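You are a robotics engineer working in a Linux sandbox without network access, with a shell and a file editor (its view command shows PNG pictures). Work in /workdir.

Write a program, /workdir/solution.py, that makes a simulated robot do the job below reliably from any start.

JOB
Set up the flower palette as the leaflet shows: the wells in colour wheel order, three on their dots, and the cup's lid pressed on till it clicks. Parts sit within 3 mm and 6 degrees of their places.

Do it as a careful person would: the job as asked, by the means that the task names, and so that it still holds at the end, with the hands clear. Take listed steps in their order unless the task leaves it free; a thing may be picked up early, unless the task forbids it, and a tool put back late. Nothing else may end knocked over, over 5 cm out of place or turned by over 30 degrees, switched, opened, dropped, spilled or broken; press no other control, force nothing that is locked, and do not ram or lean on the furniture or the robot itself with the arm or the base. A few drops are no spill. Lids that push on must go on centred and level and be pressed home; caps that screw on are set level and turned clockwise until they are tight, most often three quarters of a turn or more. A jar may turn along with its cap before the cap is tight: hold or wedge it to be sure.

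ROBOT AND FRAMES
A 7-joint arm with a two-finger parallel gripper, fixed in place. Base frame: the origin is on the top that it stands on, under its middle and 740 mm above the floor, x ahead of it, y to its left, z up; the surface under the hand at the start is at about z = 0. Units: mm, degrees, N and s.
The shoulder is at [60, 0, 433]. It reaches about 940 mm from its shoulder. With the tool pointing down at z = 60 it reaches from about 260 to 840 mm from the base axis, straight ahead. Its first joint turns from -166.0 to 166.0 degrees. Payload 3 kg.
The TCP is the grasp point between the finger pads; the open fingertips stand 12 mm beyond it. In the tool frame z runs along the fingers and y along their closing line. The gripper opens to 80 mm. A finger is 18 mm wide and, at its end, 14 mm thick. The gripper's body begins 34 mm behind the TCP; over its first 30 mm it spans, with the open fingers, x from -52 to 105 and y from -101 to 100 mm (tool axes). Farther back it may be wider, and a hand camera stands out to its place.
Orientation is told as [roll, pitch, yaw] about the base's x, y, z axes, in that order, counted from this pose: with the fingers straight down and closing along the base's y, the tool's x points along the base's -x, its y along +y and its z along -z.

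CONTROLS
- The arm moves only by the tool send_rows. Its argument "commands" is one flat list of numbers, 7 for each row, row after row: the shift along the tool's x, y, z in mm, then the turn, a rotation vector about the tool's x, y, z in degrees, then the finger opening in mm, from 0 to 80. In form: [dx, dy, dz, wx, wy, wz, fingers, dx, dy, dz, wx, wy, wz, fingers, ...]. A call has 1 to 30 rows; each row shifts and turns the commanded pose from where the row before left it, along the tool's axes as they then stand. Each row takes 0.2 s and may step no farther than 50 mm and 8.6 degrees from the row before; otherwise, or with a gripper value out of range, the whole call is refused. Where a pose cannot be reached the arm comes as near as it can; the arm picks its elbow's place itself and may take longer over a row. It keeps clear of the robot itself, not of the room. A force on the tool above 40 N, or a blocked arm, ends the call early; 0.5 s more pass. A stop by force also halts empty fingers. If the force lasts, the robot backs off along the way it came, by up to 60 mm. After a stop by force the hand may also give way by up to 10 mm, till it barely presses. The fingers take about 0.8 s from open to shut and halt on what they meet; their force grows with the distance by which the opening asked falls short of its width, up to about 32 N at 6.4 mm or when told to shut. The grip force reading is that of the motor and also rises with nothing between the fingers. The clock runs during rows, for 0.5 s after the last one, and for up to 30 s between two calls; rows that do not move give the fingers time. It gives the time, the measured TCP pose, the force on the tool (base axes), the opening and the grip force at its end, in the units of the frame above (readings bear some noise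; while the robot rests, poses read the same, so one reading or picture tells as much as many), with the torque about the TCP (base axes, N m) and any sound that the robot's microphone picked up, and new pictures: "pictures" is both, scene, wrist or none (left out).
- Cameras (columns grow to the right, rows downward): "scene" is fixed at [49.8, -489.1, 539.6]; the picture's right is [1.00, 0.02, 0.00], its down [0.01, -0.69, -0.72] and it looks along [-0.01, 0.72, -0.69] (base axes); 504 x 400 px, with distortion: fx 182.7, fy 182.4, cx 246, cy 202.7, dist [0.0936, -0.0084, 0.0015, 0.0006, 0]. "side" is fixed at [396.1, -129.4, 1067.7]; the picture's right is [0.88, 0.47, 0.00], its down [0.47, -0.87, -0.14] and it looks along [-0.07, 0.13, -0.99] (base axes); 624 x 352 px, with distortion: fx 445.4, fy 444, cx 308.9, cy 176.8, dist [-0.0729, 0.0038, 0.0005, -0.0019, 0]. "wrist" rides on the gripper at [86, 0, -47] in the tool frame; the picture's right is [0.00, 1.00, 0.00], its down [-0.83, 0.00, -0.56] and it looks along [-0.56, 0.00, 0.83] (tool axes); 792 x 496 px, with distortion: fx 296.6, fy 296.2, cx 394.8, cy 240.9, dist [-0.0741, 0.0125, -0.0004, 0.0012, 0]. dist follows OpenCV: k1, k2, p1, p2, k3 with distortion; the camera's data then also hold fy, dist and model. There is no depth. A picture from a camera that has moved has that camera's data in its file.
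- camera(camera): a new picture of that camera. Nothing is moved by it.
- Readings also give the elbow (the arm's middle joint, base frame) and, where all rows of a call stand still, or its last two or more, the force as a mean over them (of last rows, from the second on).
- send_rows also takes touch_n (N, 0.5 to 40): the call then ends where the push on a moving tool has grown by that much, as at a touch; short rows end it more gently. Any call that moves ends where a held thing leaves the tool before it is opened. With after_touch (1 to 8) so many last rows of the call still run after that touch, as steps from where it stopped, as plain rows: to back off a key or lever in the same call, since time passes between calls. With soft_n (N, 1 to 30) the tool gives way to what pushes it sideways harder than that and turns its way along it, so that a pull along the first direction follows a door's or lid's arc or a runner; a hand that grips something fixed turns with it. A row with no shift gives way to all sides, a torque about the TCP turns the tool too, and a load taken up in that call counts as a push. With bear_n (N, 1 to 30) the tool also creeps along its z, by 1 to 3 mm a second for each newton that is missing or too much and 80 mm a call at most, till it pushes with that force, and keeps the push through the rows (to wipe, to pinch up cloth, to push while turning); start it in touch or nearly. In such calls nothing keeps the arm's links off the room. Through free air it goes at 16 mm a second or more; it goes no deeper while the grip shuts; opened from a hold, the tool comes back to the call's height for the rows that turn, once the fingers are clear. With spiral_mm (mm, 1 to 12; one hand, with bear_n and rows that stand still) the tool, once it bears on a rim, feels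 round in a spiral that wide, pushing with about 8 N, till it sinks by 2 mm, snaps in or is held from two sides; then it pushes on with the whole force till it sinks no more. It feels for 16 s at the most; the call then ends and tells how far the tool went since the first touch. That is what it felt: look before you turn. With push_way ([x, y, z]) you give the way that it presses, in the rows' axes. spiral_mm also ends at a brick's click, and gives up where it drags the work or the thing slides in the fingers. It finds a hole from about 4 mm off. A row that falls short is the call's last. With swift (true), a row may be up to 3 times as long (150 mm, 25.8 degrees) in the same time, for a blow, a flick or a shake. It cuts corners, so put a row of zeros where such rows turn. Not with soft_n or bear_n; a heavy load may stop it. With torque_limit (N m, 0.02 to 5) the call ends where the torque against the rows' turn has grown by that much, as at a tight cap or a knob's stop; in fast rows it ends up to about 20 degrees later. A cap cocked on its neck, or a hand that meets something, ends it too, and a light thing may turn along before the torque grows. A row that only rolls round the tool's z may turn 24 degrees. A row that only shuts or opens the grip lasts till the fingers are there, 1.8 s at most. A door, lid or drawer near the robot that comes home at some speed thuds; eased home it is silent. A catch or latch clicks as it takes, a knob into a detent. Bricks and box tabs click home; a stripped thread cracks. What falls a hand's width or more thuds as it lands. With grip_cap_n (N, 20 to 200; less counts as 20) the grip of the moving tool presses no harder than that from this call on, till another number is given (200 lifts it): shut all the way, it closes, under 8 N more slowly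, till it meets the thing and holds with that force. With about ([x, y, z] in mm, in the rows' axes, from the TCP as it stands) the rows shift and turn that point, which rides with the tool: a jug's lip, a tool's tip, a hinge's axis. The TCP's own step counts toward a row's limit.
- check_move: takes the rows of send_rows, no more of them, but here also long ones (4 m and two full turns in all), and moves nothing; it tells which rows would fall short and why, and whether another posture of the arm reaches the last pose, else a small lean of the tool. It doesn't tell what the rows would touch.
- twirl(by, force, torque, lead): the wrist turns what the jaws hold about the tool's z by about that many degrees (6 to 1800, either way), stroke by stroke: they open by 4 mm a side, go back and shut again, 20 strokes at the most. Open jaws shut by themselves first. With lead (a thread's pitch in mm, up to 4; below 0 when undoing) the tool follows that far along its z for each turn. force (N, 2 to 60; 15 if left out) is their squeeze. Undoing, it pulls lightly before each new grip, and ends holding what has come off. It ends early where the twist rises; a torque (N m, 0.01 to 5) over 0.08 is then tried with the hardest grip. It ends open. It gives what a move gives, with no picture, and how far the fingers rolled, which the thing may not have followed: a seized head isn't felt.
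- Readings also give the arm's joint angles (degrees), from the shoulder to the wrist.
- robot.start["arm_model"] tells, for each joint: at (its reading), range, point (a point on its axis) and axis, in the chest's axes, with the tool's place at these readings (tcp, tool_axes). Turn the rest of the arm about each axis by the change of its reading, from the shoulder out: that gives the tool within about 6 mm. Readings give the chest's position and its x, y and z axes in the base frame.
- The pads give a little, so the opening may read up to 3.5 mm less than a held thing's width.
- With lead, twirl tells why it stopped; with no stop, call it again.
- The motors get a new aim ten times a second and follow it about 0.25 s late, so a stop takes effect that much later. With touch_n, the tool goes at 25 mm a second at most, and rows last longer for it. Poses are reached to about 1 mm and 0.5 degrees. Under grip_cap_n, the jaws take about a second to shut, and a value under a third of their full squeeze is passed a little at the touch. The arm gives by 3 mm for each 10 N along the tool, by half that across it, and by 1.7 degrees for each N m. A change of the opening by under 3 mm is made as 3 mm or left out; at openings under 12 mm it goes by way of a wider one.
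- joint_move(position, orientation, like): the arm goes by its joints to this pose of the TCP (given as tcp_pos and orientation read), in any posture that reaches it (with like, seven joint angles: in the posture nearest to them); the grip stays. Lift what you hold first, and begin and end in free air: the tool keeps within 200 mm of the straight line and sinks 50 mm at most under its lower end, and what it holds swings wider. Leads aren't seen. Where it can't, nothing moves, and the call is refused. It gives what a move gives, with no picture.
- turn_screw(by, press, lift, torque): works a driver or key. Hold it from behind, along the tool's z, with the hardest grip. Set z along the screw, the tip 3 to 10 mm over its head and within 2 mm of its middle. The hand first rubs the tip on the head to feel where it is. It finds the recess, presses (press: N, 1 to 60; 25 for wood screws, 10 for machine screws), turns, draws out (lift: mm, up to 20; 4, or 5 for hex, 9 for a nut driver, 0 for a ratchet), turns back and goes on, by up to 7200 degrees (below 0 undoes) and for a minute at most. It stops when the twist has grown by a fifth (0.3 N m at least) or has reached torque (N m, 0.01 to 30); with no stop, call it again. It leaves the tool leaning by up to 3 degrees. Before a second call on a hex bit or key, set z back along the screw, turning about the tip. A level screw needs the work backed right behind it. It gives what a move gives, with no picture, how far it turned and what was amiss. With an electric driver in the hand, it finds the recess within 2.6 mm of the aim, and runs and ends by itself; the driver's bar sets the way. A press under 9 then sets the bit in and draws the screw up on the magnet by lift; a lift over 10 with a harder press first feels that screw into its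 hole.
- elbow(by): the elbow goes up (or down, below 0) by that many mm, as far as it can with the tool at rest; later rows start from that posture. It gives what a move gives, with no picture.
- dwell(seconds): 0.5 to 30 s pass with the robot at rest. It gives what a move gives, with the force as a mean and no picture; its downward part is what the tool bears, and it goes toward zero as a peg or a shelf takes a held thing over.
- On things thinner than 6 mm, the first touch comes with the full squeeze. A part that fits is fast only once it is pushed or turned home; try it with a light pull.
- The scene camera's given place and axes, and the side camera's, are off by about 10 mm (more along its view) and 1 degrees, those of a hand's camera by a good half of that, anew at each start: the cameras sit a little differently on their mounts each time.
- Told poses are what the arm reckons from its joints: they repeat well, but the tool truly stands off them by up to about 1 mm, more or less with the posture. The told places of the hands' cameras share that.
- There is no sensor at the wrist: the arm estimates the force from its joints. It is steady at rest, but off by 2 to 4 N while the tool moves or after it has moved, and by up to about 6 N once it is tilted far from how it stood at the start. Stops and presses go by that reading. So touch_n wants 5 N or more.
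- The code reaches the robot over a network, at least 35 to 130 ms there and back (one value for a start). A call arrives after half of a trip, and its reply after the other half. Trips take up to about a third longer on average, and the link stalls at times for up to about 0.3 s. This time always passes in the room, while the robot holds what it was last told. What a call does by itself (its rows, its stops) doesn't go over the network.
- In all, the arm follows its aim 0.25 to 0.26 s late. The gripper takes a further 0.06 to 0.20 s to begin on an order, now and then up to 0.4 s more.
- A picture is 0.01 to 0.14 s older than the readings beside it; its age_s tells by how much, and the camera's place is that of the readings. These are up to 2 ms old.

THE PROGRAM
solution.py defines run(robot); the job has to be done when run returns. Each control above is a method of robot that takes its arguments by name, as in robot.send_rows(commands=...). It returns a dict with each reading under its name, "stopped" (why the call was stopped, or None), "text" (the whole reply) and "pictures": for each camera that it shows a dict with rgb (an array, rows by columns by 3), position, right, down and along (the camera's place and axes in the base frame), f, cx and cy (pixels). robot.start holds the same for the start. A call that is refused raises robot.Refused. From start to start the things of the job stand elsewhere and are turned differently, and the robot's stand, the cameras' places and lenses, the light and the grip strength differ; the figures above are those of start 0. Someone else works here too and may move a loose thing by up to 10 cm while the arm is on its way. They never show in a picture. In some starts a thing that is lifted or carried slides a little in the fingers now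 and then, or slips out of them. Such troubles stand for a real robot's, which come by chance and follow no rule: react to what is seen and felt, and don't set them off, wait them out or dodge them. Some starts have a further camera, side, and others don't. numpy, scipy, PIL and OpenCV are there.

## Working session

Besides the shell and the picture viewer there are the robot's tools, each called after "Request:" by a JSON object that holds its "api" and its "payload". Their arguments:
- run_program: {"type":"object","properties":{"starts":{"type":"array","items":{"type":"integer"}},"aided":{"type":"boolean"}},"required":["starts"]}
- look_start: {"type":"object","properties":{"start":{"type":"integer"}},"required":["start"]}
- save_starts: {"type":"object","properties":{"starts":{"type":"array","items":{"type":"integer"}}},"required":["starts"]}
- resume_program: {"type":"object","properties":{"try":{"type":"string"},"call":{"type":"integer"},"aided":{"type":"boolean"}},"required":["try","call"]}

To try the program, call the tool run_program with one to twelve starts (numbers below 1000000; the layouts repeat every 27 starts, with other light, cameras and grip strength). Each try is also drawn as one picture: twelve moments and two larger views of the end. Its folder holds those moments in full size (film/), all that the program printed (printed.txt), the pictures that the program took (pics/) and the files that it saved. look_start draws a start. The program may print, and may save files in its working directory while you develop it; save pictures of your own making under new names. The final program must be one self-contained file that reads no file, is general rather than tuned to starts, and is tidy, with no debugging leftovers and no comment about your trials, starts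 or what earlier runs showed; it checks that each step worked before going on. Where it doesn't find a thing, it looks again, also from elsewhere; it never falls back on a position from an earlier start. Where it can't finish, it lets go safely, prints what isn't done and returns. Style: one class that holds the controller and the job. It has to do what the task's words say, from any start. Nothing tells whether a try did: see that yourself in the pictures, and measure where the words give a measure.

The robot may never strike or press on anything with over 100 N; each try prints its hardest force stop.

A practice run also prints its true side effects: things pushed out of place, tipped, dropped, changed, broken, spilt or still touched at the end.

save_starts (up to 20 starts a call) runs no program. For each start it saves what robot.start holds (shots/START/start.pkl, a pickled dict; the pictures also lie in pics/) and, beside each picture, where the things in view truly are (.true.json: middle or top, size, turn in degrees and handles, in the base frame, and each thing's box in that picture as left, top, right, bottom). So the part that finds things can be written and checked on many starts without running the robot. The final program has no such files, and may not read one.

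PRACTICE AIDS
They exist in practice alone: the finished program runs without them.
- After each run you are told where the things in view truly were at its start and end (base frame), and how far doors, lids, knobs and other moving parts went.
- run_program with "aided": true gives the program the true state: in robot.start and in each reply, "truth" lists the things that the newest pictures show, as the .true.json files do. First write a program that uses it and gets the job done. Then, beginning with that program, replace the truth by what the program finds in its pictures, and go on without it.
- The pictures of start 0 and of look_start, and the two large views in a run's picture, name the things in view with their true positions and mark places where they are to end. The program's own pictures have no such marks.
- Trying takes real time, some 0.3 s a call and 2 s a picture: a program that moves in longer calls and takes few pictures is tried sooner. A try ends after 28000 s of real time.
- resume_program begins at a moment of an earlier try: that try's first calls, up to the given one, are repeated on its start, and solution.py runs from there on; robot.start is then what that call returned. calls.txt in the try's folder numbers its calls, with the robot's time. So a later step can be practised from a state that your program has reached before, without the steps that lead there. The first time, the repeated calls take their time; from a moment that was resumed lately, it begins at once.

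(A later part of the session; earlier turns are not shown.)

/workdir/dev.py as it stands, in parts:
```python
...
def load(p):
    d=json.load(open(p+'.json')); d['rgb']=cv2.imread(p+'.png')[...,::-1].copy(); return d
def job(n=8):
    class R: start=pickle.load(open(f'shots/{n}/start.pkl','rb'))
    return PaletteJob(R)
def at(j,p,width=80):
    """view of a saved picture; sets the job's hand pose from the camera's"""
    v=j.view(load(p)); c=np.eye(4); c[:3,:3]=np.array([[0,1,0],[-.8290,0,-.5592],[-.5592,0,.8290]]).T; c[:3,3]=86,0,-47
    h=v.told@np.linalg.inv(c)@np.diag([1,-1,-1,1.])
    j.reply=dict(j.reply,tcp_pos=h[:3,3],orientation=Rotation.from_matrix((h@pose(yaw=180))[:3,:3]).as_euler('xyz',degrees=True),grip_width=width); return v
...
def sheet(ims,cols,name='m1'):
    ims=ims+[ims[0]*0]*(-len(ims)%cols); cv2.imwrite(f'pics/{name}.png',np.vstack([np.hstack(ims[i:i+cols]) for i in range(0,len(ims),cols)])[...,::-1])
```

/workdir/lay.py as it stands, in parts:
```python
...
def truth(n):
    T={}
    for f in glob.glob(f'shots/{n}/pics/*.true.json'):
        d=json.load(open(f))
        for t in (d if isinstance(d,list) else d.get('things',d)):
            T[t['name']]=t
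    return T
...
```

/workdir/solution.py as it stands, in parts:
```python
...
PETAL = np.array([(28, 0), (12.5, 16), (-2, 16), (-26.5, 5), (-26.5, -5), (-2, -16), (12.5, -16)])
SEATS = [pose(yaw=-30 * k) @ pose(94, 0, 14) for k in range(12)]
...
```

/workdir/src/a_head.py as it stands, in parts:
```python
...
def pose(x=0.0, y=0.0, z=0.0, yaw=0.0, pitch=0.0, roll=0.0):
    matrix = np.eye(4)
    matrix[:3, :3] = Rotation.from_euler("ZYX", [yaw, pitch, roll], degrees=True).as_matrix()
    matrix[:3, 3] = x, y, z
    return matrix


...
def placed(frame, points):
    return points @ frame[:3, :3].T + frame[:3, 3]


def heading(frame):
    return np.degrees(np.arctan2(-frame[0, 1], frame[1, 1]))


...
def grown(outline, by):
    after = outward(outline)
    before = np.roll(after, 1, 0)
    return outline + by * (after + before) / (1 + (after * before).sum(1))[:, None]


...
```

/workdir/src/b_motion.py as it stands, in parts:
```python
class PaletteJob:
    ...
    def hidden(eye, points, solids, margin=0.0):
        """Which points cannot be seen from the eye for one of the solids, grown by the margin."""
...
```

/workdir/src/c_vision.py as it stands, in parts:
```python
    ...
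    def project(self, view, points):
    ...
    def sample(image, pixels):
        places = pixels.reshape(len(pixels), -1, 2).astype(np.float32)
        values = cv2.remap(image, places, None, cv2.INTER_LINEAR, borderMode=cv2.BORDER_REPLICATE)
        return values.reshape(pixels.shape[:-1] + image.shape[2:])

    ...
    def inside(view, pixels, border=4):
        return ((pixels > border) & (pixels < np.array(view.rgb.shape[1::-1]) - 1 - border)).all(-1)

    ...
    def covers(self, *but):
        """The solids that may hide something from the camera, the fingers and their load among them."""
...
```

```bash
cd /workdir; cat src/c_vision.py; cat dev.py; cat lay.py
```

```text
    # Pictures.

    def view(self, picture):
        told = pose(*picture["position"])
        told[:3, :3] = Rotation.from_matrix(np.array([picture[axis] for axis in ("right", "down", "along")]).T).as_matrix()
        rgb = np.asarray(picture["rgb"], np.float32)
        lens = np.array([[picture["f"], 0, picture["cx"]], [0, picture["fy"], picture["cy"]], [0, 0, 1.0]])
        return SimpleNamespace(told=told, lens=lens, dist=np.array(picture["dist"], float),
                               rgb=cv2.GaussianBlur(rgb, (0, 0), 1), log=np.log(cv2.GaussianBlur(rgb, (0, 0), 0.7) + 12))

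    def look(self):
        self.glide(self.aim, pictures="wrist")
        return self.view(self.reply["pictures"]["wrist"])

    def eye(self, view):
        return view.told @ pose(*self.mount)

    def project(self, view, points):
        local = placed(np.linalg.inv(self.eye(view)), points)
        x, y = np.moveaxis(local[..., :2] / np.maximum(local[..., 2:], 1), -1, 0)
        r2 = np.minimum(x * x + y * y, 4)
        k1, k2, p1, p2, k3 = view.dist
        radial = 1 + r2 * (k1 + r2 * (k2 + r2 * k3))
        bent = np.stack([x * radial + 2 * p1 * x * y + p2 * (r2 + 2 * x * x),
                         y * radial + 2 * p2 * x * y + p1 * (r2 + 2 * y * y)], -1)
        return bent * np.diag(view.lens)[:2] + view.lens[:2, 2]

    def onto_plane(self, view, pixels, z):
        flat = cv2.undistortPointsIter(np.array(pixels, float).reshape(-1, 1, 2), view.lens, view.dist, None, None,
                                       (cv2.TERM_CRITERIA_COUNT, 20, 0))[:, 0]
        eye = self.eye(view)
        rays = level(flat, 1) @ eye[:3, :3].T
        return eye[:3, 3] + rays * (z - eye[2, 3]) / np.minimum(rays[:, 2:], -1e-3)

    @staticmethod
    def sample(image, pixels):
        places = pixels.reshape(len(pixels), -1, 2).astype(np.float32)
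        values = cv2.remap(image, places, None, cv2.INTER_LINEAR, borderMode=cv2.BORDER_REPLICATE)
        return values.reshape(pixels.shape[:-1] + image.shape[2:])

    @staticmethod
    def inside(view, pixels, border=4):
        return ((pixels > border) & (pixels < np.array(view.rgb.shape[1::-1]) - 1 - border)).all(-1)

    def hsv(self, rgb):
        balanced = np.array(rgb / self.white, np.float32)
        return cv2.cvtColor(balanced.reshape(1, -1, 3), cv2.COLOR_RGB2HSV).reshape(balanced.shape)

    def covers(self, *but):
        """The solids that may hide something from the camera, the fingers and their load among them."""
        hand = self.hand()
        solids = self.things("palette", *but) + self.stand[:1] + self.furniture[:1]
        for yaw in (0, 180):
            finger = hand @ pose(yaw=yaw) @ pose(y=self.reply["grip_width"] / 2)
            solids += [(finger, solid) for solid in self.finger_solids]
        if self.held and self.held.name not in but:
            solids += [(hand @ self.held.grip, body) for body in self.bodies[self.kind(self.held.name)]]
        return solids

    # Fitting a part's edges to a picture.

    @staticmethod
    def edge_model(walls):
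        """Short edges as (end, end, normal, normal); an edge shows where just one normal faces the eye."""
        edges, up, none = [], np.array([0, 0, 1.0]), np.zeros(3)
        for outline, top, foot, facing in walls:
            normals = level(outward(outline) * facing, 0)
            for i, (a, b) in enumerate(zip(outline, np.roll(outline, -1, 0))):
                lines = [(np.r_[a, top], np.r_[b, top], up, none)]
                if foot is not None:
                    lines.append((np.r_[a, foot], np.r_[b, foot], normals[i], none))
                    if facing > 0 and top - foot > 12:
                        lines.append((np.r_[a, foot], np.r_[a, top], normals[i], normals[i - 1]))
                for begin, end, *faces in lines:
                    cuts = np.linspace(begin, end, int(np.linalg.norm(end - begin) / 14) + 2)
                    edges += [(*ends, *faces) for ends in zip(cuts, cuts[1:])]
        return np.array(edges)

    def profiles(self, view, kind, frame, reach, covers):
        """For each edge in sight, the contrast across it in half pixels, and how it moves with the pose."""
        eye, edges = self.eye(view)[:3, 3], self.edges[kind]
        to_eye = placed(np.linalg.inv(frame), eye) - edges[:, 0]
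        edges = edges[((to_eye * edges[:, 2]).sum(1) > 0) != ((to_eye * edges[:, 3]).sum(1) > 0)]
        local = np.linspace(edges[:, 0], edges[:, 1], 9, axis=1)[:, 1:-1]
        points = placed(frame, local)
        pixels = self.project(view, points)
        probes = points[:, ::3].reshape(-1, 3)
        own = [(frame, body) for body in self.bodies[kind][1:]]
        covered = self.hidden(eye, probes, covers, 1.5) | self.hidden(eye, probes, own, -1)
        along = pixels[:, -1] - pixels[:, 0]
        length = np.linalg.norm(along, axis=1)
        seen = ~covered.reshape(-1, 3).any(1) & self.inside(view, pixels).all(1) & (length > 2)
        if seen.sum() < 8:
            return None
        across = (along[:, ::-1] * (1, -1))[seen] / length[seen, None]
        middles, pixels = local[seen, 3], pixels[seen]
        moved = np.array([self.project(view, placed(frame @ pose(*step), middles)) for step in 0.1 * np.eye(6)])
        rates = ((moved - pixels[:, 3]) * across).sum(2).T / 0.1
        span = int(min(1.3 * np.linalg.norm(rates * reach, axis=1).max(), 60)) + 4
        offsets = np.arange(-2 * span - 1, 2 * span + 2) / 2
        strips = self.sample(view.log, pixels[:, :, None] + offsets[:, None] * across[:, None, None]).mean(1)
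        return np.linalg.norm(strips[:, 2:] - strips[:, :-2], axis=2), rates

    def fit(self, view, kind, guess, spread, covers):
        """The pose near the guess that suits the picture's edges best, and how well it does, from 0 to 1.

        The spread is the guess's uncertainty along and about its axes, in the order that pose takes them.
        """
        spread = np.maximum(spread, 0.01)
        reach = 2 * spread
        found = self.profiles(view, kind, guess, reach, covers)
        if found is None:
            return guess, 0.0
        contrast, rates = found
        strength = contrast / (contrast + 0.06)
        strength -= cv2.blur(strength, (15, 1))
        middle, best = strength.shape[1] // 2, np.zeros((1, 6))
        random = np.random.default_rng(0)
        for scale, blur, keep in ((1, 2.5, 40), (0.2, 1.2, 10), (0.07, 0.6, 1)):
            steps = np.repeat(best, 4000 // len(best), 0) + random.uniform(-scale, scale, (4000, 6)) * reach
            steps = np.r_[best, steps.clip(-reach, reach)]
            index = (np.rint(2 * steps @ rates.T).astype(int) + middle).clip(0, 2 * middle)
            score = cv2.GaussianBlur(strength, (13, 1), blur)[np.arange(len(rates)), index].sum(1)
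            best = steps[np.argsort(0.05 * ((steps / spread) ** 2).sum(1) - score)[:keep]]
        step = best[0]
        for window in (4, 3, 3):
            found = self.profiles(view, kind, guess @ pose(*step), 0, covers)
            if found is None:
                return guess, 0.0
            contrast, rates = found
            rows, middle = np.arange(len(rates)), contrast.shape[1] // 2
            near = np.arange(middle - window, middle + window + 1)
            peaks = (contrast[:, near] >= contrast[:, near - 1]) & (contrast[:, near] > contrast[:, near + 1])
            index = near[(peaks * contrast[:, near] * np.exp(-((near - middle) / window) ** 2)).argmax(1)]
            left, top, right = (contrast[rows, index + k] for k in (-1, 0, 1))
            offset = (index - middle + ((right - left) / np.maximum(4 * top - 2 * left - 2 * right, 1e-6)).clip(-1, 1)) / 2
            weight = peaks.any(1) * top / (top + 0.04) / (1 + offset ** 2)
            normal = rates.T * weight / 0.4 ** 2
            step = step + np.linalg.solve(normal @ rates + np.diag(spread ** -2), normal @ offset - step / spread ** 2)
        return guess @ pose(*step), weight.mean()

    # Finding things.

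    def blobs(self, view, name, z):
        """Patches of a paint, as they would lie at this height: (centre, area, direction of length)."""
        hue, saturation, _ = PAINTS[name]
        hsv = self.hsv(view.rgb)
        mask = (np.abs(wrapped(hsv[..., 0] - hue)) < 13) & (hsv[..., 1] > saturation) & (hsv[..., 2] > 12)
        mask = cv2.morphologyEx(mask.astype(np.uint8), cv2.MORPH_OPEN, np.ones((3, 3), np.uint8))
        found = []
        for contour in cv2.findContours(mask, cv2.RETR_EXTERNAL, cv2.CHAIN_APPROX_NONE)[0]:
            if len(contour) < 16 or not self.inside(view, contour, 1).all():
                continue
            outline = self.onto_plane(view, contour, z)[:, :2]
            m = cv2.moments((outline - outline[0]).astype(np.float32))
            if m["m00"] > 60:
                centre = np.r_[outline[0] + np.array([m["m10"], m["m01"]]) / m["m00"], z]
                found.append((centre, m["m00"], np.degrees(np.arctan2(2 * m["mu11"], m["mu20"] - m["mu02"])) / 2))
        return found

    def dots(self, view):
        """The palette's pose by its three dots, and the dots' pixels, or None."""
        model = DOT_PLACES[:, :2] @ (1, 1j)
        options = [[centre for centre, area, _ in self.blobs(view, name, DOT_PLACES[0, 2]) if 110 < area < 400]
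                   for name in DOTS]
        best = None
        for centres in map(np.array, itertools.product(*options)):
            seen = centres[:, :2] @ (1, 1j)
            turn = np.angle(((seen - seen.mean()) * (model - model.mean()).conj()).sum())
            origins = seen - model * np.exp(1j * turn)
            if origins.std() < (best[0] if best else 7):
                frame = pose(origins.mean().real, origins.mean().imag, 0, np.degrees(turn))
                best = origins.std(), frame, self.project(view, centres)
        return best and best[1:]

    def calibrate(self, sightings):
        """Find how the camera sits on its mount, and the palette with it, from several views of the dots."""
        def misses(values):
            self.mount = values[:6]
            dots = placed(pose(*values[6:]), DOT_PLACES)
            pixels = [(self.project(view, dots) - seen).ravel() / 0.4 for view, seen in sightings]
            return np.r_[np.concatenate(pixels), values[:6] / (5, 5, 5, 0.7, 0.7, 0.7), values[8] / 0.3]

        palette = self.parts["palette"]
        result = least_squares(misses, np.r_[self.mount, palette[:3, 3], heading(palette)], loss="soft_l1")
        self.mount, self.parts["palette"] = result.x[:6], pose(*result.x[6:])
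        return result
import json,glob,pickle,time,sys
exec(''.join(open(f).read() for f in sorted(glob.glob('src/[a-d]_[hmvj]*.py'))))
def load(p):
    d=json.load(open(p+'.json')); d['rgb']=cv2.imread(p+'.png')[...,::-1].copy(); return d
def job(n=8):
    class R: start=pickle.load(open(f'shots/{n}/start.pkl','rb'))
    return PaletteJob(R)
def at(j,p,width=80):
    """view of a saved picture; sets the job's hand pose from the camera's"""
    v=j.view(load(p)); c=np.eye(4); c[:3,:3]=np.array([[0,1,0],[-.8290,0,-.5592],[-.5592,0,.8290]]).T; c[:3,3]=86,0,-47
    h=v.told@np.linalg.inv(c)@np.diag([1,-1,-1,1.])
    j.reply=dict(j.reply,tcp_pos=h[:3,3],orientation=Rotation.from_matrix((h@pose(yaw=180))[:3,:3]).as_euler('xyz',degrees=True),grip_width=width); return v
def draw(j,view,kind,T,size=(600,480),covers=None):
    e=j.edges[kind]; eye=j.eye(view)[:3,3]; te=placed(np.linalg.inv(T),eye)-e[:,0]; e=e[((te*e[:,2]).sum(1)>0)!=((te*e[:,3]).sum(1)>0)]
    P=placed(T,np.linspace(e[:,0],e[:,1],5,axis=1)[:,[1,3]])
    if covers: P=P[~j.hidden(eye,P.mean(1),covers,1.5)]
    px=j.project(view,P); lo=np.clip(px.reshape(-1,2).min(0)-15,0,(700,400)).astype(int); hi=np.maximum((px.reshape(-1,2).max(0)+15).astype(int),lo+30)
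    im=np.exp(view.log[lo[1]:hi[1],lo[0]:hi[0]])-12; Z=min(size[0]/im.shape[1],size[1]/im.shape[0]); im=cv2.resize(np.clip(im*230/np.percentile(im,99),0,255).astype(np.uint8),None,fx=Z,fy=Z,interpolation=cv2.INTER_CUBIC)
    for p in px: cv2.line(im,*[tuple((((q-lo+.5)*Z-.5)*16).astype(int)) for q in p],(255,0,255),1,cv2.LINE_AA,4)
    out=np.zeros((size[1],size[0],3),np.uint8); out[:im.shape[0],:im.shape[1]]=im[:size[1],:size[0]]; return out
def sheet(ims,cols,name='m1'):
    ims=ims+[ims[0]*0]*(-len(ims)%cols); cv2.imwrite(f'pics/{name}.png',np.vstack([np.hstack(ims[i:i+cols]) for i in range(0,len(ims),cols)])[...,::-1])
import json,glob,numpy as np,pickle
def truth(n):
    T={}
    for f in glob.glob(f'shots/{n}/pics/*.true.json'):
        d=json.load(open(f))
        for t in (d if isinstance(d,list) else d.get('things',d)):
            T[t['name']]=t
    return T
if __name__=='__main__':
    pass
    for n in range(40):
        T=truth(n); s=pickle.load(open(f'shots/{n}/start.pkl','rb'))
        f=lambda k:(tuple(int(x) for x in T[k]['centre'][:2])+(int(T[k].get('turn',T[k].get('yaw',0))),)) if k in T else None
        print(n,'side' in s['pictures'],'pal',f('palette base'),'teal',f('teal well'),'amb',f('amber well'),'vio',f('violet well'),'dish',f('round mixing dish'),'cup',f('dipper cup'),'tcp',np.round(s['tcp_pos']).astype(int).tolist())
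```

```bash
cd /workdir; ls runs/; ls runs/011_start8 runs/011_start8/pics | head -80; cat src/v_test.py | head -130; cat mont.py; cat mk.sh; cat src/c_tmp.py
```

```text
002_start1
004_start8
005_start35
006_start8
007_start35
008_start1
009_start1
010_start35
011_start8
runs/011_start8:
calls.txt
film
film.png
pics
printed.txt
solution.py

runs/011_start8/pics:
000_scene.json
000_scene.png
000_side.json
000_side.png
000_wrist.json
000_wrist.png
002_wrist.json
002_wrist.png
004_wrist.json
004_wrist.png
011_wrist.json
011_wrist.png
014_wrist.json
014_wrist.png
023_wrist.json
023_wrist.png
031_wrist.json
031_wrist.png
034_wrist.json
034_wrist.png
037_wrist.json
037_wrist.png
039_wrist.json
039_wrist.png
042_wrist.json
042_wrist.png
044_wrist.json
044_wrist.png
047_wrist.json
047_wrist.png
049_wrist.json
049_wrist.png
052_wrist.json
052_wrist.png
054_wrist.json
054_wrist.png
061_wrist.json
061_wrist.png
063_wrist.json
063_wrist.png
066_wrist.json
066_wrist.png
069_wrist.json
069_wrist.png
071_wrist.json
071_wrist.png
074_wrist.json
074_wrist.png
076_wrist.json
076_wrist.png
078_wrist.json
078_wrist.png
082_wrist.json
082_wrist.png
084_wrist.json
084_wrist.png
086_wrist.json
086_wrist.png
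089_wrist.json
089_wrist.png
091_wrist.json
091_wrist.png
094_wrist.json
094_wrist.png
class V:
    def __init__(self):
        self.mount=np.zeros(6); self.edges={k:self.edge_model(w) for k,w in WALLS.items()}
        self.bodies={k:[self.solid(p) for p in b] for k,b in BODIES.items()}
    @staticmethod
    def solid(corners):
        ways = box((-1, 0, 1), (-1, 0, 1), (-1, 0, 1))
        ways = np.r_[ConvexHull(corners).equations[:, :3], np.delete(ways, 13, 0)]
        ways = np.unique(np.round(ways / np.linalg.norm(ways, axis=1)[:, None], 4), axis=0)
        return ways, (corners @ ways.T).max(0)
    @staticmethod
    def edge_model(walls):
        rows = []
        up = np.array([0, 0, 1.0])
        for outline, top, foot, facing in walls:
            normals = level(outward(outline) * facing, 0)
            for i, normal in enumerate(normals):
                a, b = outline[i], outline[(i + 1) % len(outline)]
                cuts = np.linspace(a, b, int(np.linalg.norm(b - a) / 14) + 2)
                for c, d in zip(cuts, cuts[1:]):
                    rows.append((np.r_[c, top], np.r_[d, top], up, -up * 0))
                    if foot is not None:
                        rows.append((np.r_[c, foot], np.r_[d, foot], normal, -up * 0))
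                if foot is not None and facing > 0 and top - foot > 12:
                    cuts = np.linspace(foot, top, int((top - foot) / 14) + 2)
                    rows += [(np.r_[a, c], np.r_[a, d], normal, normals[i - 1]) for c, d in zip(cuts, cuts[1:])]
        return np.array(rows)
    def view(self, picture):
        axes = np.array([picture["right"], picture["down"], picture["along"]], float).T
        told = shifted(np.eye(4), picture["position"])
        told[:3, :3] = Rotation.from_matrix(axes).as_matrix()
        rgb = np.asarray(picture["rgb"], np.float32)
        return SimpleNamespace(told=told, rgb=rgb, log=np.log(cv2.GaussianBlur(rgb, (0, 0), 0.7) + 12),
            focal=np.array([picture["f"], picture["fy"]]), centre=np.array([picture["cx"], picture["cy"]]), dist=np.array(picture["dist"], float))
    def eye(self, view):
        return view.told @ pose(*self.mount)
    def project(self, view, points):
        eye = self.eye(view)
        local = (points - eye[:3, 3]) @ eye[:3, :3]
        x, y = np.moveaxis(local[..., :2] / np.maximum(local[..., 2:], 1), -1, 0)
        r2 = np.minimum(x * x + y * y, 5)
        k1, k2, p1, p2, k3 = view.dist
        radial = 1 + r2 * (k1 + r2 * (k2 + r2 * k3))
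        return np.stack([x * radial + 2 * p1 * x * y + p2 * (r2 + 2 * x * x),
                         y * radial + 2 * p2 * x * y + p1 * (r2 + 2 * y * y)], -1) * view.focal + view.centre
    @staticmethod
    def sample(image, pixels):
        flat = pixels.reshape(len(pixels), -1, 2).astype(np.float32)
        values = cv2.remap(image, flat, None, cv2.INTER_LINEAR, borderMode=cv2.BORDER_REPLICATE)
        return values.reshape(pixels.shape[:-1] + image.shape[2:])
    @staticmethod
    def inside(view,pixels,border):
        return np.all((pixels>border)&(pixels<np.array(view.rgb.shape[1::-1])-1-border),-1)
    def hidden(self, view, points, solids, margin):
        eye = self.eye(view)[:3, 3]
        out = np.zeros(len(points), bool)
        for frame, (ways, limits) in solids:
            ways = ways @ frame[:3, :3].T
            room = limits + margin - (points - frame[:3, 3]) @ ways.T
            rate = (eye - points) @ ways.T + 1e-9
            out |= np.where(rate < 0, room / rate, 0).max(1).clip(0) < np.where(rate > 0, room / rate, 1).min(1).clip(None,1)
        return out
    def profiles(self, view, kind, frame, reach, covers):
        edges = self.edges[kind]
        to_eye = placed(np.linalg.inv(frame), self.eye(view)[:3, 3]) - edges[:, 0]
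        edges = edges[((to_eye * edges[:, 2]).sum(1) > 0) != ((to_eye * edges[:, 3]).sum(1) > 0)]
        local = np.linspace(edges[:, 0], edges[:, 1], 9, axis=1)[:, 1:-1]
        points = placed(frame, local)
        pixels = self.project(view, points)
        ends = points[:, ::3].reshape(-1, 3)
        own = [(frame, body) for body in self.bodies[kind][1:]]
        seen = ~(self.hidden(view, ends, covers, 2) | self.hidden(view, ends, own, -1)).reshape(-1, 3).any(1)
        along = pixels[:, -1] - pixels[:, 0]
        length = np.linalg.norm(along, axis=1)
        seen &= self.inside(view, pixels, 4).all(1) & (length > 2)
        if seen.sum() < 6:
            return None
        across = (along[:, ::-1] * [1, -1])[seen] / length[seen, None]
        middle, pixels = local[seen, 3], pixels[seen]
        rates = np.stack([((self.project(view, placed(frame @ pose(*step), middle)) - pixels[:, 3]) * across).sum(1)
                          for step in 0.1 * np.eye(6)], 1) / 0.1
        span = int(min(np.linalg.norm(rates * reach, axis=1).max() * 1.3, 45)) + 4
        offsets = np.arange(-2 * span - 1, 2 * span + 2) / 2
        strips = self.sample(view.log, pixels[:, :, None] + offsets[:, None] * across[:, None, None]).mean(1)
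        contrast = np.linalg.norm(strips[:, 2:] - strips[:, :-2], axis=2)
        self.dbg=(pixels,across)
        return contrast, rates
    def fit(self, view, kind, guess, reach, spread, covers=()):
        reach, spread = np.array(reach, float), np.array(spread, float)
        random = np.random.default_rng(0)
        found = self.profiles(view, kind, guess, reach, covers)
        if found is None: return guess, 0
        contrast, rates = found
        strength = contrast / (contrast + 0.06)
        strength = strength - cv2.blur(strength, (15, 1))
        rows, middle = np.arange(len(rates)), strength.shape[1] // 2
        best = np.zeros((1, 6))
        for scale, blur, keep in ((1, 2.5, 24), (0.2, 1.2, 8), (0.07, 0.6, 1)):
            table = cv2.GaussianBlur(strength, (13, 1), blur)
            steps = np.repeat(best, 4800 // len(best), 0) + random.uniform(-scale, scale, (4800, 6)) * reach
            steps = np.r_[best,steps.clip(-reach, reach)]
            index = (np.rint(2 * steps @ rates.T).astype(int) + middle).clip(0, 2 * middle)
            score = table[rows, index].sum(1) - 0.05 * ((steps / spread) ** 2).sum(1)
            best = steps[np.argsort(-score)[:keep]]
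        step = best[0]
        for window in (4, 3, 3):
            found = self.profiles(view, kind, guess @ pose(*step), 0, covers)
            if found is None: return guess, 0
            contrast, rates = found
            rows, middle = np.arange(len(rates)), contrast.shape[1] // 2
            near = np.arange(middle - window, middle + window + 1)
            peaks = (contrast[:, near] >= contrast[:, near - 1]) & (contrast[:, near] > contrast[:, near + 1])
            index = near[(peaks * contrast[:, near] * np.exp(-((near - middle) / window) ** 2)).argmax(1)]
            left, top, right = (contrast[rows, index + k] for k in (-1, 0, 1))
            offset = (index - middle + 0.5 * (right - left) / np.maximum(2 * top - left - right, 1e-6)) / 2
            weight = peaks.any(1) * top / (top + 0.06) / (1 + (offset / 1.0) ** 2)
            offset[~peaks.any(1)]=9
            normal = rates.T * weight / 0.4 ** 2
            step = step + np.linalg.solve(normal @ rates + np.diag(spread ** -2), normal @ offset - step / spread ** 2)
        self.dbg2=(offset,top)
        return guess @ pose(*step), np.mean((np.abs(offset) < 0.8) & (top > 0.02))
import sys,cv2,numpy as np
def mont(files,out,cols=3,w=660,gain=None):
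    ims=[]
    for f in files:
        im=cv2.imread(f) if isinstance(f,str) else f
        h=int(im.shape[0]*w/im.shape[1]); im=cv2.resize(im,(w,h),interpolation=cv2.INTER_CUBIC)
        if isinstance(f,str): cv2.putText(im,f[-32:],(5,15),0,0.5,(0,255,255),1)
        ims.append(im)
    H=max(i.shape[0] for i in ims)
    ims=[np.pad(i,((0,H-i.shape[0]),(0,0),(0,0))) for i in ims]
    while len(ims)%cols: ims.append(np.zeros_like(ims[0]))
    cv2.imwrite(out,np.vstack([np.hstack(ims[i:i+cols]) for i in range(0,len(ims),cols)]))
if __name__=='__main__':
    mont(sys.argv[4:],sys.argv[1],int(sys.argv[2]),int(sys.argv[3]))
#!/bin/sh
# dev: glue helper modules + an experiment into solution.py
sed '/^if __name__/,$d' kin.py > solution.py; sed '/^from kin/d' col.py >> solution.py; cat explore.py "$1" >> solution.py
    edge_model=staticmethod(lambda w:None)
PAINTS=dict.fromkeys('yellow amber orange red rose plum violet ultramarine'.split()+['sky blue','teal','green','lime'])
def run(robot):
    import time
    j=PaletteJob(robot); T={t['name']:t for t in robot.start['truth']}
    P=lambda n:pose(*T[n]['centre'][:2],T[n]['foot_top_z'][0],T[n]['yaw']+90)
    j.parts={'palette':P('palette base'),'dish':P('round mixing dish'),'cup':P('dipper cup'),'lid':P('dipper lid'),**{n:P(n+' well') for n in PAINTS if n+' well' in T}}
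    f=j.parts['palette']; j.furniture=[(f,j.solid(np.r_[box((165,360),(-300,300),(0,)),box((262,),(-300,300),(265,))])),(f,j.solid(box((180,500),(-900,900),(560,800))))]
    def shot(name,z,dist,yaw,lean):
        R=pose(yaw=yaw,pitch=-lean); ax=R[:3,:3]@[-.45,0,-.89]; p=j.parts[name][:3,3]+[0,0,z]-dist*ax-R[:3,:3]@CAMERA
        t=time.time(); ok=j.go_to([shifted(R,p)])
        if ok: j.fingers(80,'wrist')
        print(name,yaw,lean,ok,j.reply['t'],round(time.time()-t,1),np.round(j.joints()).astype(int).tolist())
    for yaw,lean,d in ((180,20,270),(180,35,250),(180,5,260),(120,20,260),(60,20,260),(0,25,260),(240,20,260),(290,20,260),(180,25,160),(110,10,170),(250,10,170),(30,25,160)): shot('palette',14,d,yaw,lean)
    for n in ('yellow','dish','cup','lid'):
        for yaw,lean in ((180,0),(180,27),(100,10),(20,0),(270,10)): shot(n,{'cup':40}.get(n,20),150 if lean>20 else 140,yaw,lean)
```

View /workdir/start0/pics/000_wrist.png

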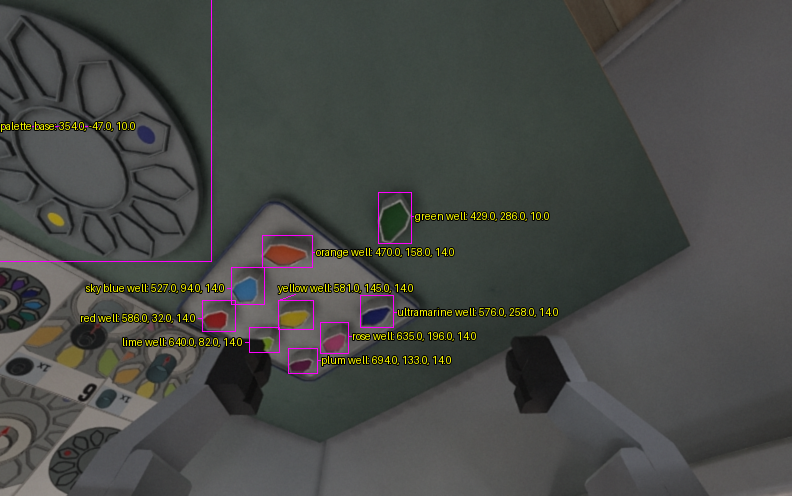

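View /workdir/start0/pics/000_side.png

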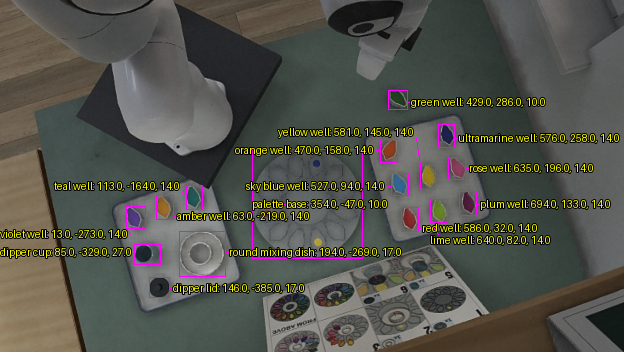

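```bash
cd /workdir; cat > t13.py <<'E'
exec(open('dev.py').read())
from lay import truth
j=job(8); m=np.load('m8.npy'); j.mount=m[:6]
F=sorted(f[:-4] for f in glob.glob('runs/011_start8/pics/*_wrist.png'))[1:]
T=truth(8)
print(len(F)); 
for k in ('yellow well','round mixing dish','dipper cup','dipper lid','palette base'): print(T[k])
print(open('runs/011_start8/printed.txt').read()[-1800:])
E
python3 t13.py
```

```text
29
{'name': 'yellow well', 'centre': [300.0, 312.0, 14.0], 'size': [32.0, 56.0, 20.0], 'yaw': -104.0, 'tilt': 0, 'foot_top_z': [4.0, 24.0], 'box': [247, 264, 270, 281]}
{'name': 'round mixing dish', 'centre': [331.0, -268.0, 17.0], 'size': [104.0, 104.0, 26.0], 'yaw': 76.0, 'tilt': 0, 'foot_top_z': [4.0, 30.0], 'box': [188, 131, 215, 149]}
{'name': 'dipper cup', 'centre': [263.0, -372.0, 27.0], 'size': [44.0, 44.0, 46.0], 'yaw': 76.0, 'tilt': 0, 'foot_top_z': [4.0, 50.0], 'box': [206, 112, 218, 128]}
{'name': 'dipper lid', 'centre': [344.0, -393.0, 17.0], 'size': [47.0, 46.0, 25.0], 'yaw': 76.0, 'tilt': 0, 'foot_top_z': [4.0, 29.0], 'box': [188, 119, 199, 127]}
{'name': 'palette base', 'centre': [295.0, 25.0, 10.0], 'size': [262.0, 262.0, 19.0], 'yaw': -93.0, 'tilt': 0, 'foot_top_z': [0.0, 19.0], 'box': [189, 163, 269, 224]}
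 42, 4]
palette 180 35 True 5.1 1.4 [6, 13, -3, 147, 3, 56, 1]
palette 180 5 True 14.3 4.6 [-51, 14, 66, 156, 152, -26, -140]
palette 120 20 True 19.5 2.9 [-54, -17, 55, 171, 49, 42, 14]
palette 60 20 True 33.8 7.5 [-79, 6, 36, 171, -118, -18, -165]
palette 0 25 False 33.8 0.0 [-79, 6, 36, 171, -118, -18, -165]
palette 240 20 True 45.9 6.6 [11, -10, 6, 171, -22, 35, -23]
palette 290 20 True 51.5 3.2 [22, 12, 24, 160, 128, -29, -193]
palette 180 25 True 57.6 3.2 [4, 21, 0, 155, 3, 28, 1]
palette 110 10 True 61.0 2.3 [-2, 15, 13, 167, 82, 7, -2]
palette 250 10 True 66.2 3.3 [6, 14, -5, 167, -74, 8, 4]
palette 30 25 False 66.2 0.0 [6, 14, -5, 167, -74, 8, 4]
yellow 180 0 True 69.5 2.1 [50, 25, 0, 151, 0, 4, 50]
yellow 180 27 True 71.9 2.0 [38, 32, 4, 132, 25, 40, 20]
yellow 100 10 True 75.3 2.2 [62, 26, -3, 147, 94, 8, 46]
yellow 20 0 True 81.5 3.3 [54, 23, 0, 156, -1, 0, -145]
yellow 270 10 True 86.2 2.6 [49, 27, 5, 142, -24, 20, -14]
dish 180 0 True 93.3 3.7 [-56, 25, 7, 151, -34, 5, -16]
dish 180 27 False 93.3 0.0 [-56, 25, 7, 151, -34, 5, -16]
dish 100 10 True 95.8 1.6 [-57, 26, 8, 145, 6, 18, 25]
dish 20 0 True 98.8 1.9 [-36, 24, -3, 154, 37, 2, 84]
dish 270 10 True 105.8 3.5 [-22, 27, -7, 160, 28, -12, -145]
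cup 180 0 True 109.5 2.1 [-59, 23, 0, 147, 0, 10, -59]
cup 180 27 True 111.9 2.0 [-50, 30, 0, 130, -30, 42, -24]
cup 100 10 True 114.3 2.2 [-61, 27, -2, 136, 8, 27, 10]
cup 20 0 True 117.6 2.2 [-54, 22, -7, 149, 17, 9, 83]
cup 270 10 True 124.8 3.7 [-40, 24, -15, 158, 1, -9, -144]
lid 180 0 True 128.7 2.2 [-51, 31, 0, 134, 1, 14, -53]
lid 180 27 True 131.0 1.7 [-40, 40, -4, 114, -22, 48, -26]
lid 100 10 True 133.5 1.7 [-55, 35, -1, 124, 10, 31, 15]
lid 20 0 True 136.8 2.1 [-41, 31, -12, 137, 25, 14, 85]
lid 270 10 True 143.5 3.6 [-36, 31, -14, 146, -7, -3, -130]
```

```bash
cd /workdir; cat > t13.py <<'E'
exec(open('dev.py').read())
from lay import truth
j=job(8); m=np.load('m8.npy'); j.mount=m[:6]
F=sorted(f[:-4] for f in glob.glob('runs/011_start8/pics/*_wrist.png'))[1:]
T=truth(8)
P=lambda n:pose(*T[n]['centre'][:2],T[n]['foot_top_z'][0],T[n]['yaw']+90)
sets={'palette':(F[:10],pose(*m[6:])),'well':(F[10:15],P('yellow well')),'dish':(F[15:19],P('round mixing dish')),'cup':(F[19:24],P('dipper cup')),'lid':(F[24:],P('dipper lid'))}
def heat(kind,rs,zs):
    fs,G=sets[kind]; H=np.zeros((len(zs),len(rs))); N=H.copy()
    for f in fs:
        v=at(j,f); cov=j.covers()
        Tt,q=j.fit(v,kind,G,np.array([2,2,.3,1 if kind in('well','palette') else .01,.1,.1]),cov)
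        print(kind,np.round(Tt[:3,3],1),round(q,2))
        a=np.arange(0,360,4.)*np.pi/180
        for iz,z in enumerate(zs):
            pts=np.stack([np.outer(rs,np.cos(a)),np.outer(rs,np.sin(a)),np.full((len(rs),len(a)),z)],-1)
            W=placed(Tt,pts); px=j.project(v,W); t=np.roll(px,-1,1)-np.roll(px,1,1); n=t[...,::-1]*(1,-1); n/=np.linalg.norm(n,axis=-1,keepdims=True)
            c=np.linalg.norm(j.sample(v.log,px+.5*n)-j.sample(v.log,px-.5*n),axis=-1)
            ok=j.inside(v,px)&~j.hidden(j.eye(v)[:3,3],W[len(rs)//2],cov,2)[None]
            H[iz]+=(c/(c+.1)*ok).sum(1); N[iz]+=ok.sum(1)
    H/=np.maximum(N,1); return H
ims=[]
for kind,r0,r1,z1 in (('dish',18,56,30),('lid',4,28,30),('cup',14,26,50),('palette',48,60,24),('palette',122,136,24)):
    rs=np.arange(r0,r1,.2); zs=np.arange(-1,z1,.2); H=heat(kind,rs,zs)
    from scipy.ndimage import maximum_filter
    pk=np.argwhere((H==maximum_filter(H,9))&(H>.5*H.max())); print(kind,[(round(rs[b],1),round(zs[a],1),round(H[a,b],2)) for a,b in pk])
    im=cv2.applyColorMap((255*H/H.max()).astype(np.uint8)[::-1],cv2.COLORMAP_JET); im=cv2.resize(im,None,fx=2,fy=2); ims.append(np.pad(im,((520-len(im),0),(0,10),(0,0))))
cv2.imwrite('pics/m1.png',np.hstack(ims))
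E
python3 t13.py
```

```text
dish [ 332.4 -267.6    5.2] 0.48
dish [ 332.4 -266.9    5.5] 0.51
dish [ 332.9 -266.7    5.1] 0.49
dish [ 333.1 -267.8    5.7] 0.54
dish [(np.float64(49.2), np.float64(-1.0), np.float64(0.46)), (np.float64(51.4), np.float64(-1.0), np.float64(0.46)), (np.float64(47.6), np.float64(0.2), np.float64(0.42)), (np.float64(26.4), np.float64(3.0), np.float64(0.41)), (np.float64(19.8), np.float64(3.2), np.float64(0.41)), (np.float64(45.8), np.float64(3.8), np.float64(0.41)), (np.float64(48.4), np.float64(4.0), np.float64(0.52)), (np.float64(52.2), np.float64(6.6), np.float64(0.6)), (np.float64(45.4), np.float64(8.2), np.float64(0.44)), (np.float64(21.8), np.float64(8.4), np.float64(0.49)), (np.float64(48.6), np.float64(12.2), np.float64(0.77)), (np.float64(51.8), np.float64(12.2), np.float64(0.67)), (np.float64(26.8), np.float64(16.0), np.float64(0.47)), (np.float64(49.4), np.float64(16.2), np.float64(0.45)), (np.float64(27.0), np.float64(17.4), np.float64(0.48)), (np.float64(25.0), np.float64(20.4), np.float64(0.47)), (np.float64(27.0), np.float64(21.4), np.float64(0.41)), (np.float64(22.6), np.float64(25.0), np.float64(0.69)), (np.float64(26.2), np.float64(25.2), np.float64(0.55)), (np.float64(24.0), np.float64(29.2), np.float64(0.5))]
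lid [ 344.3 -393.     4.8] 0.65
lid [ 345.1 -392.5    4.8] 0.8
lid [ 344.8 -392.2    4.8] 0.76
lid [ 345.9 -391.7    4.9] 0.61
lid [ 345.6 -393.     4.9] 0.71
lid [(np.float64(23.4), np.float64(10.0), np.float64(0.86)), (np.float64(8.6), np.float64(22.4), np.float64(0.44)), (np.float64(9.0), np.float64(24.0), np.float64(0.45)), (np.float64(7.0), np.float64(26.0), np.float64(0.44))]
cup [ 263.7 -372.5    5.7] 0.66
cup [ 264.9 -372.6    5.3] 0.58
cup [ 264.4 -371.3    5.9] 0.63
cup [ 265.7 -371.6    5.1] 0.57
cup [ 265.  -372.6    5.8] 0.63
cup [(np.float64(19.0), np.float64(4.4), np.float64(0.54)), (np.float64(22.0), np.float64(4.6), np.float64(0.42)), (np.float64(17.2), np.float64(15.0), np.float64(0.47)), (np.float64(17.2), np.float64(17.8), np.float64(0.47)), (np.float64(14.0), np.float64(20.4), np.float64(0.43)), (np.float64(16.6), np.float64(22.8), np.float64(0.46)), (np.float64(16.4), np.float64(24.6), np.float64(0.46)), (np.float64(16.2), np.float64(29.2), np.float64(0.5)), (np.float64(15.6), np.float64(36.6), np.float64(0.43)), (np.float64(21.8), np.float64(46.0), np.float64(0.52)), (np.float64(18.6), np.float64(46.2), np.float64(0.84))]
palette [296.2  25.1  -1.2] 0.65
palette [295.3  25.2  -0.7] 0.64
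palette [296.   25.1  -1.3] 0.65
palette [295.8  24.9  -1.1] 0.65
palette [295.8  24.4  -1.2] 0.64
palette [296.   25.2  -1. ] 0.64
palette [295.7  25.5  -1.3] 0.63
palette [ 2.96e+02  2.50e+01 -2.00e-01] 0.56
palette [295.9  25.8  -0.8] 0.56
palette [296.1  24.5  -1. ] 0.57
palette [(np.float64(55.4), np.float64(6.2), np.float64(0.57)), (np.float64(54.8), np.float64(13.2), np.float64(0.69)), (np.float64(49.6), np.float64(15.0), np.float64(0.37)), (np.float64(54.0), np.float64(17.0), np.float64(0.71)), (np.float64(52.0), np.float64(17.4), np.float64(0.58)), (np.float64(55.8), np.float64(19.4), np.float64(0.59))]
palette [296.2  25.1  -1.2] 0.65
palette [295.3  25.2  -0.7] 0.64
palette [296.   25.1  -1.3] 0.65
palette [295.8  24.9  -1.1] 0.65
palette [295.8  24.4  -1.2] 0.64
palette [296.   25.2  -1. ] 0.64
palette [295.7  25.5  -1.3] 0.63
palette [ 2.96e+02  2.50e+01 -2.00e-01] 0.56
palette [295.9  25.8  -0.8] 0.56
palette [296.1  24.5  -1. ] 0.57
palette [(np.float64(131.2), np.float64(13.6), np.float64(0.7))]
```

View /workdir/pics/m1.png

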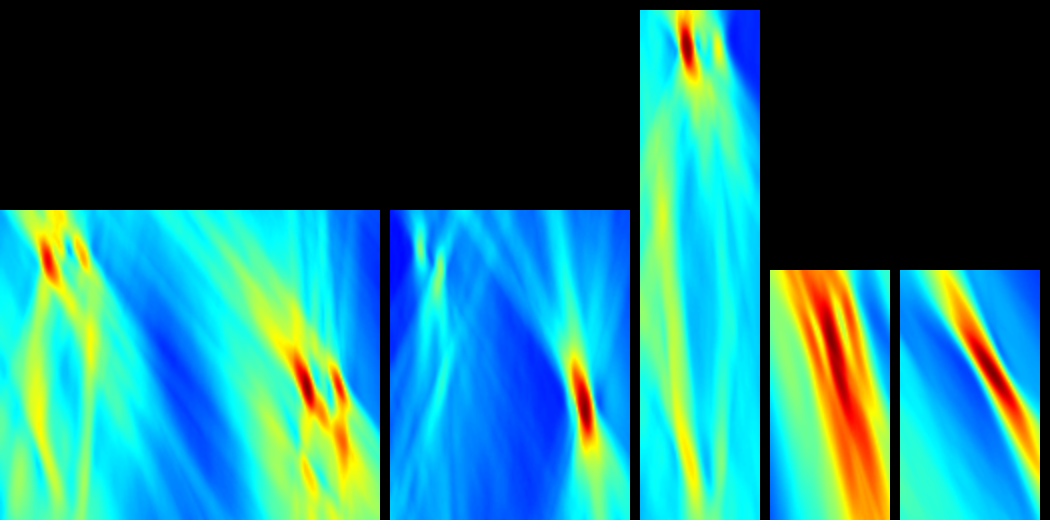

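```bash
cd /workdir; cat > t14.py <<'E'
exec(open('dev.py').read())
from lay import truth
j=job(8); m=np.load('m8.npy'); j.mount=m[:6]
F=sorted(f[:-4] for f in glob.glob('runs/011_start8/pics/*_wrist.png'))[1:]
# ortho views of well top and seat
def ortho(v,T,z,xs,ys,s=10):
    X,Y=np.meshgrid(np.arange(xs[0],xs[1],1/s),np.arange(ys[1],ys[0],-1/s)); W=placed(T,np.stack([X,Y,X*0+z],-1))
    im=cv2.remap(raw,j.project(v,W).astype(np.float32),None,cv2.INTER_CUBIC).astype(float); im=np.clip(im*240/np.percentile(im,99.5),0,255).astype(np.uint8)
    return im
T=truth(8); P=lambda n:pose(*T[n]['centre'][:2],T[n]['foot_top_z'][0],T[n]['yaw']+90)
ims=[]
def poly(im,pl,xs,ys,s,c):
    p=np.c_[(pl[:,0]-xs[0])*s,(ys[1]-pl[:,1])*s]; cv2.polylines(im,[np.rint(p*16).astype(np.int32)],True,c,1,cv2.LINE_AA,4)
xs,ys,s=(-36,38),(-24,24),7
for f in F[10:15]+F[10:11]:
    v=at(j,f); raw=load(f)['rgb']; Tt,q=j.fit(v,'well',P('yellow well'),np.array([2,2,.1,2,.1,.1]),j.covers()); print(np.round(Tt[:3,3],1),round(heading(Tt),1),round(q,2),np.round(placed(np.linalg.inv(Tt),j.eye(v)[:3,3])))
    im=ortho(v,Tt,20,xs,ys,s); 
    if len(ims)<5: poly(im,PETAL,xs,ys,s,(255,0,255))
    ims.append(im)
for f,k in ((F[7],0),(F[7],6),(F[7],9),(F[8],3),(F[8],9),(F[9],3)):
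    v=at(j,f); raw=load(f)['rgb']; Tt=pose(*m[6:])@SEATS[k]; print(np.round(placed(np.linalg.inv(Tt),j.eye(v)[:3,3])))
    im=ortho(v,Tt,5,xs,ys,s); poly(im,grown(PETAL,1.5),xs,ys,s,(255,0,255)); poly(im,grown(PETAL,3.5),xs,ys,s,(255,0,255)); ims.append(im)
sheet(ims,3)
E
python3 t14.py
```

```text
[297.7 313.3   3.9] -13.7 0.65 [-58. -23. 146.]
[299.7 312.5   4. ] -11.6 0.64 [  2.  -7. 172.]
[297.5 313.5   3.9] -13.7 0.55 [-19.  34. 156.]
[299.6 313.8   4. ] -15.2 0.65 [ 50.  40. 146.]
[299.9 313.    4. ] -11.8 0.63 [ 17. -39. 155.]
[297.7 313.3   3.9] -13.7 0.65 [-58. -23. 146.]
[-99.  -6. 162.]
[-89.   6. 162.]
[-100.    5.  162.]
[-137.  -25.  164.]
[-51.  25. 164.]
[-44. -10. 164.]
```

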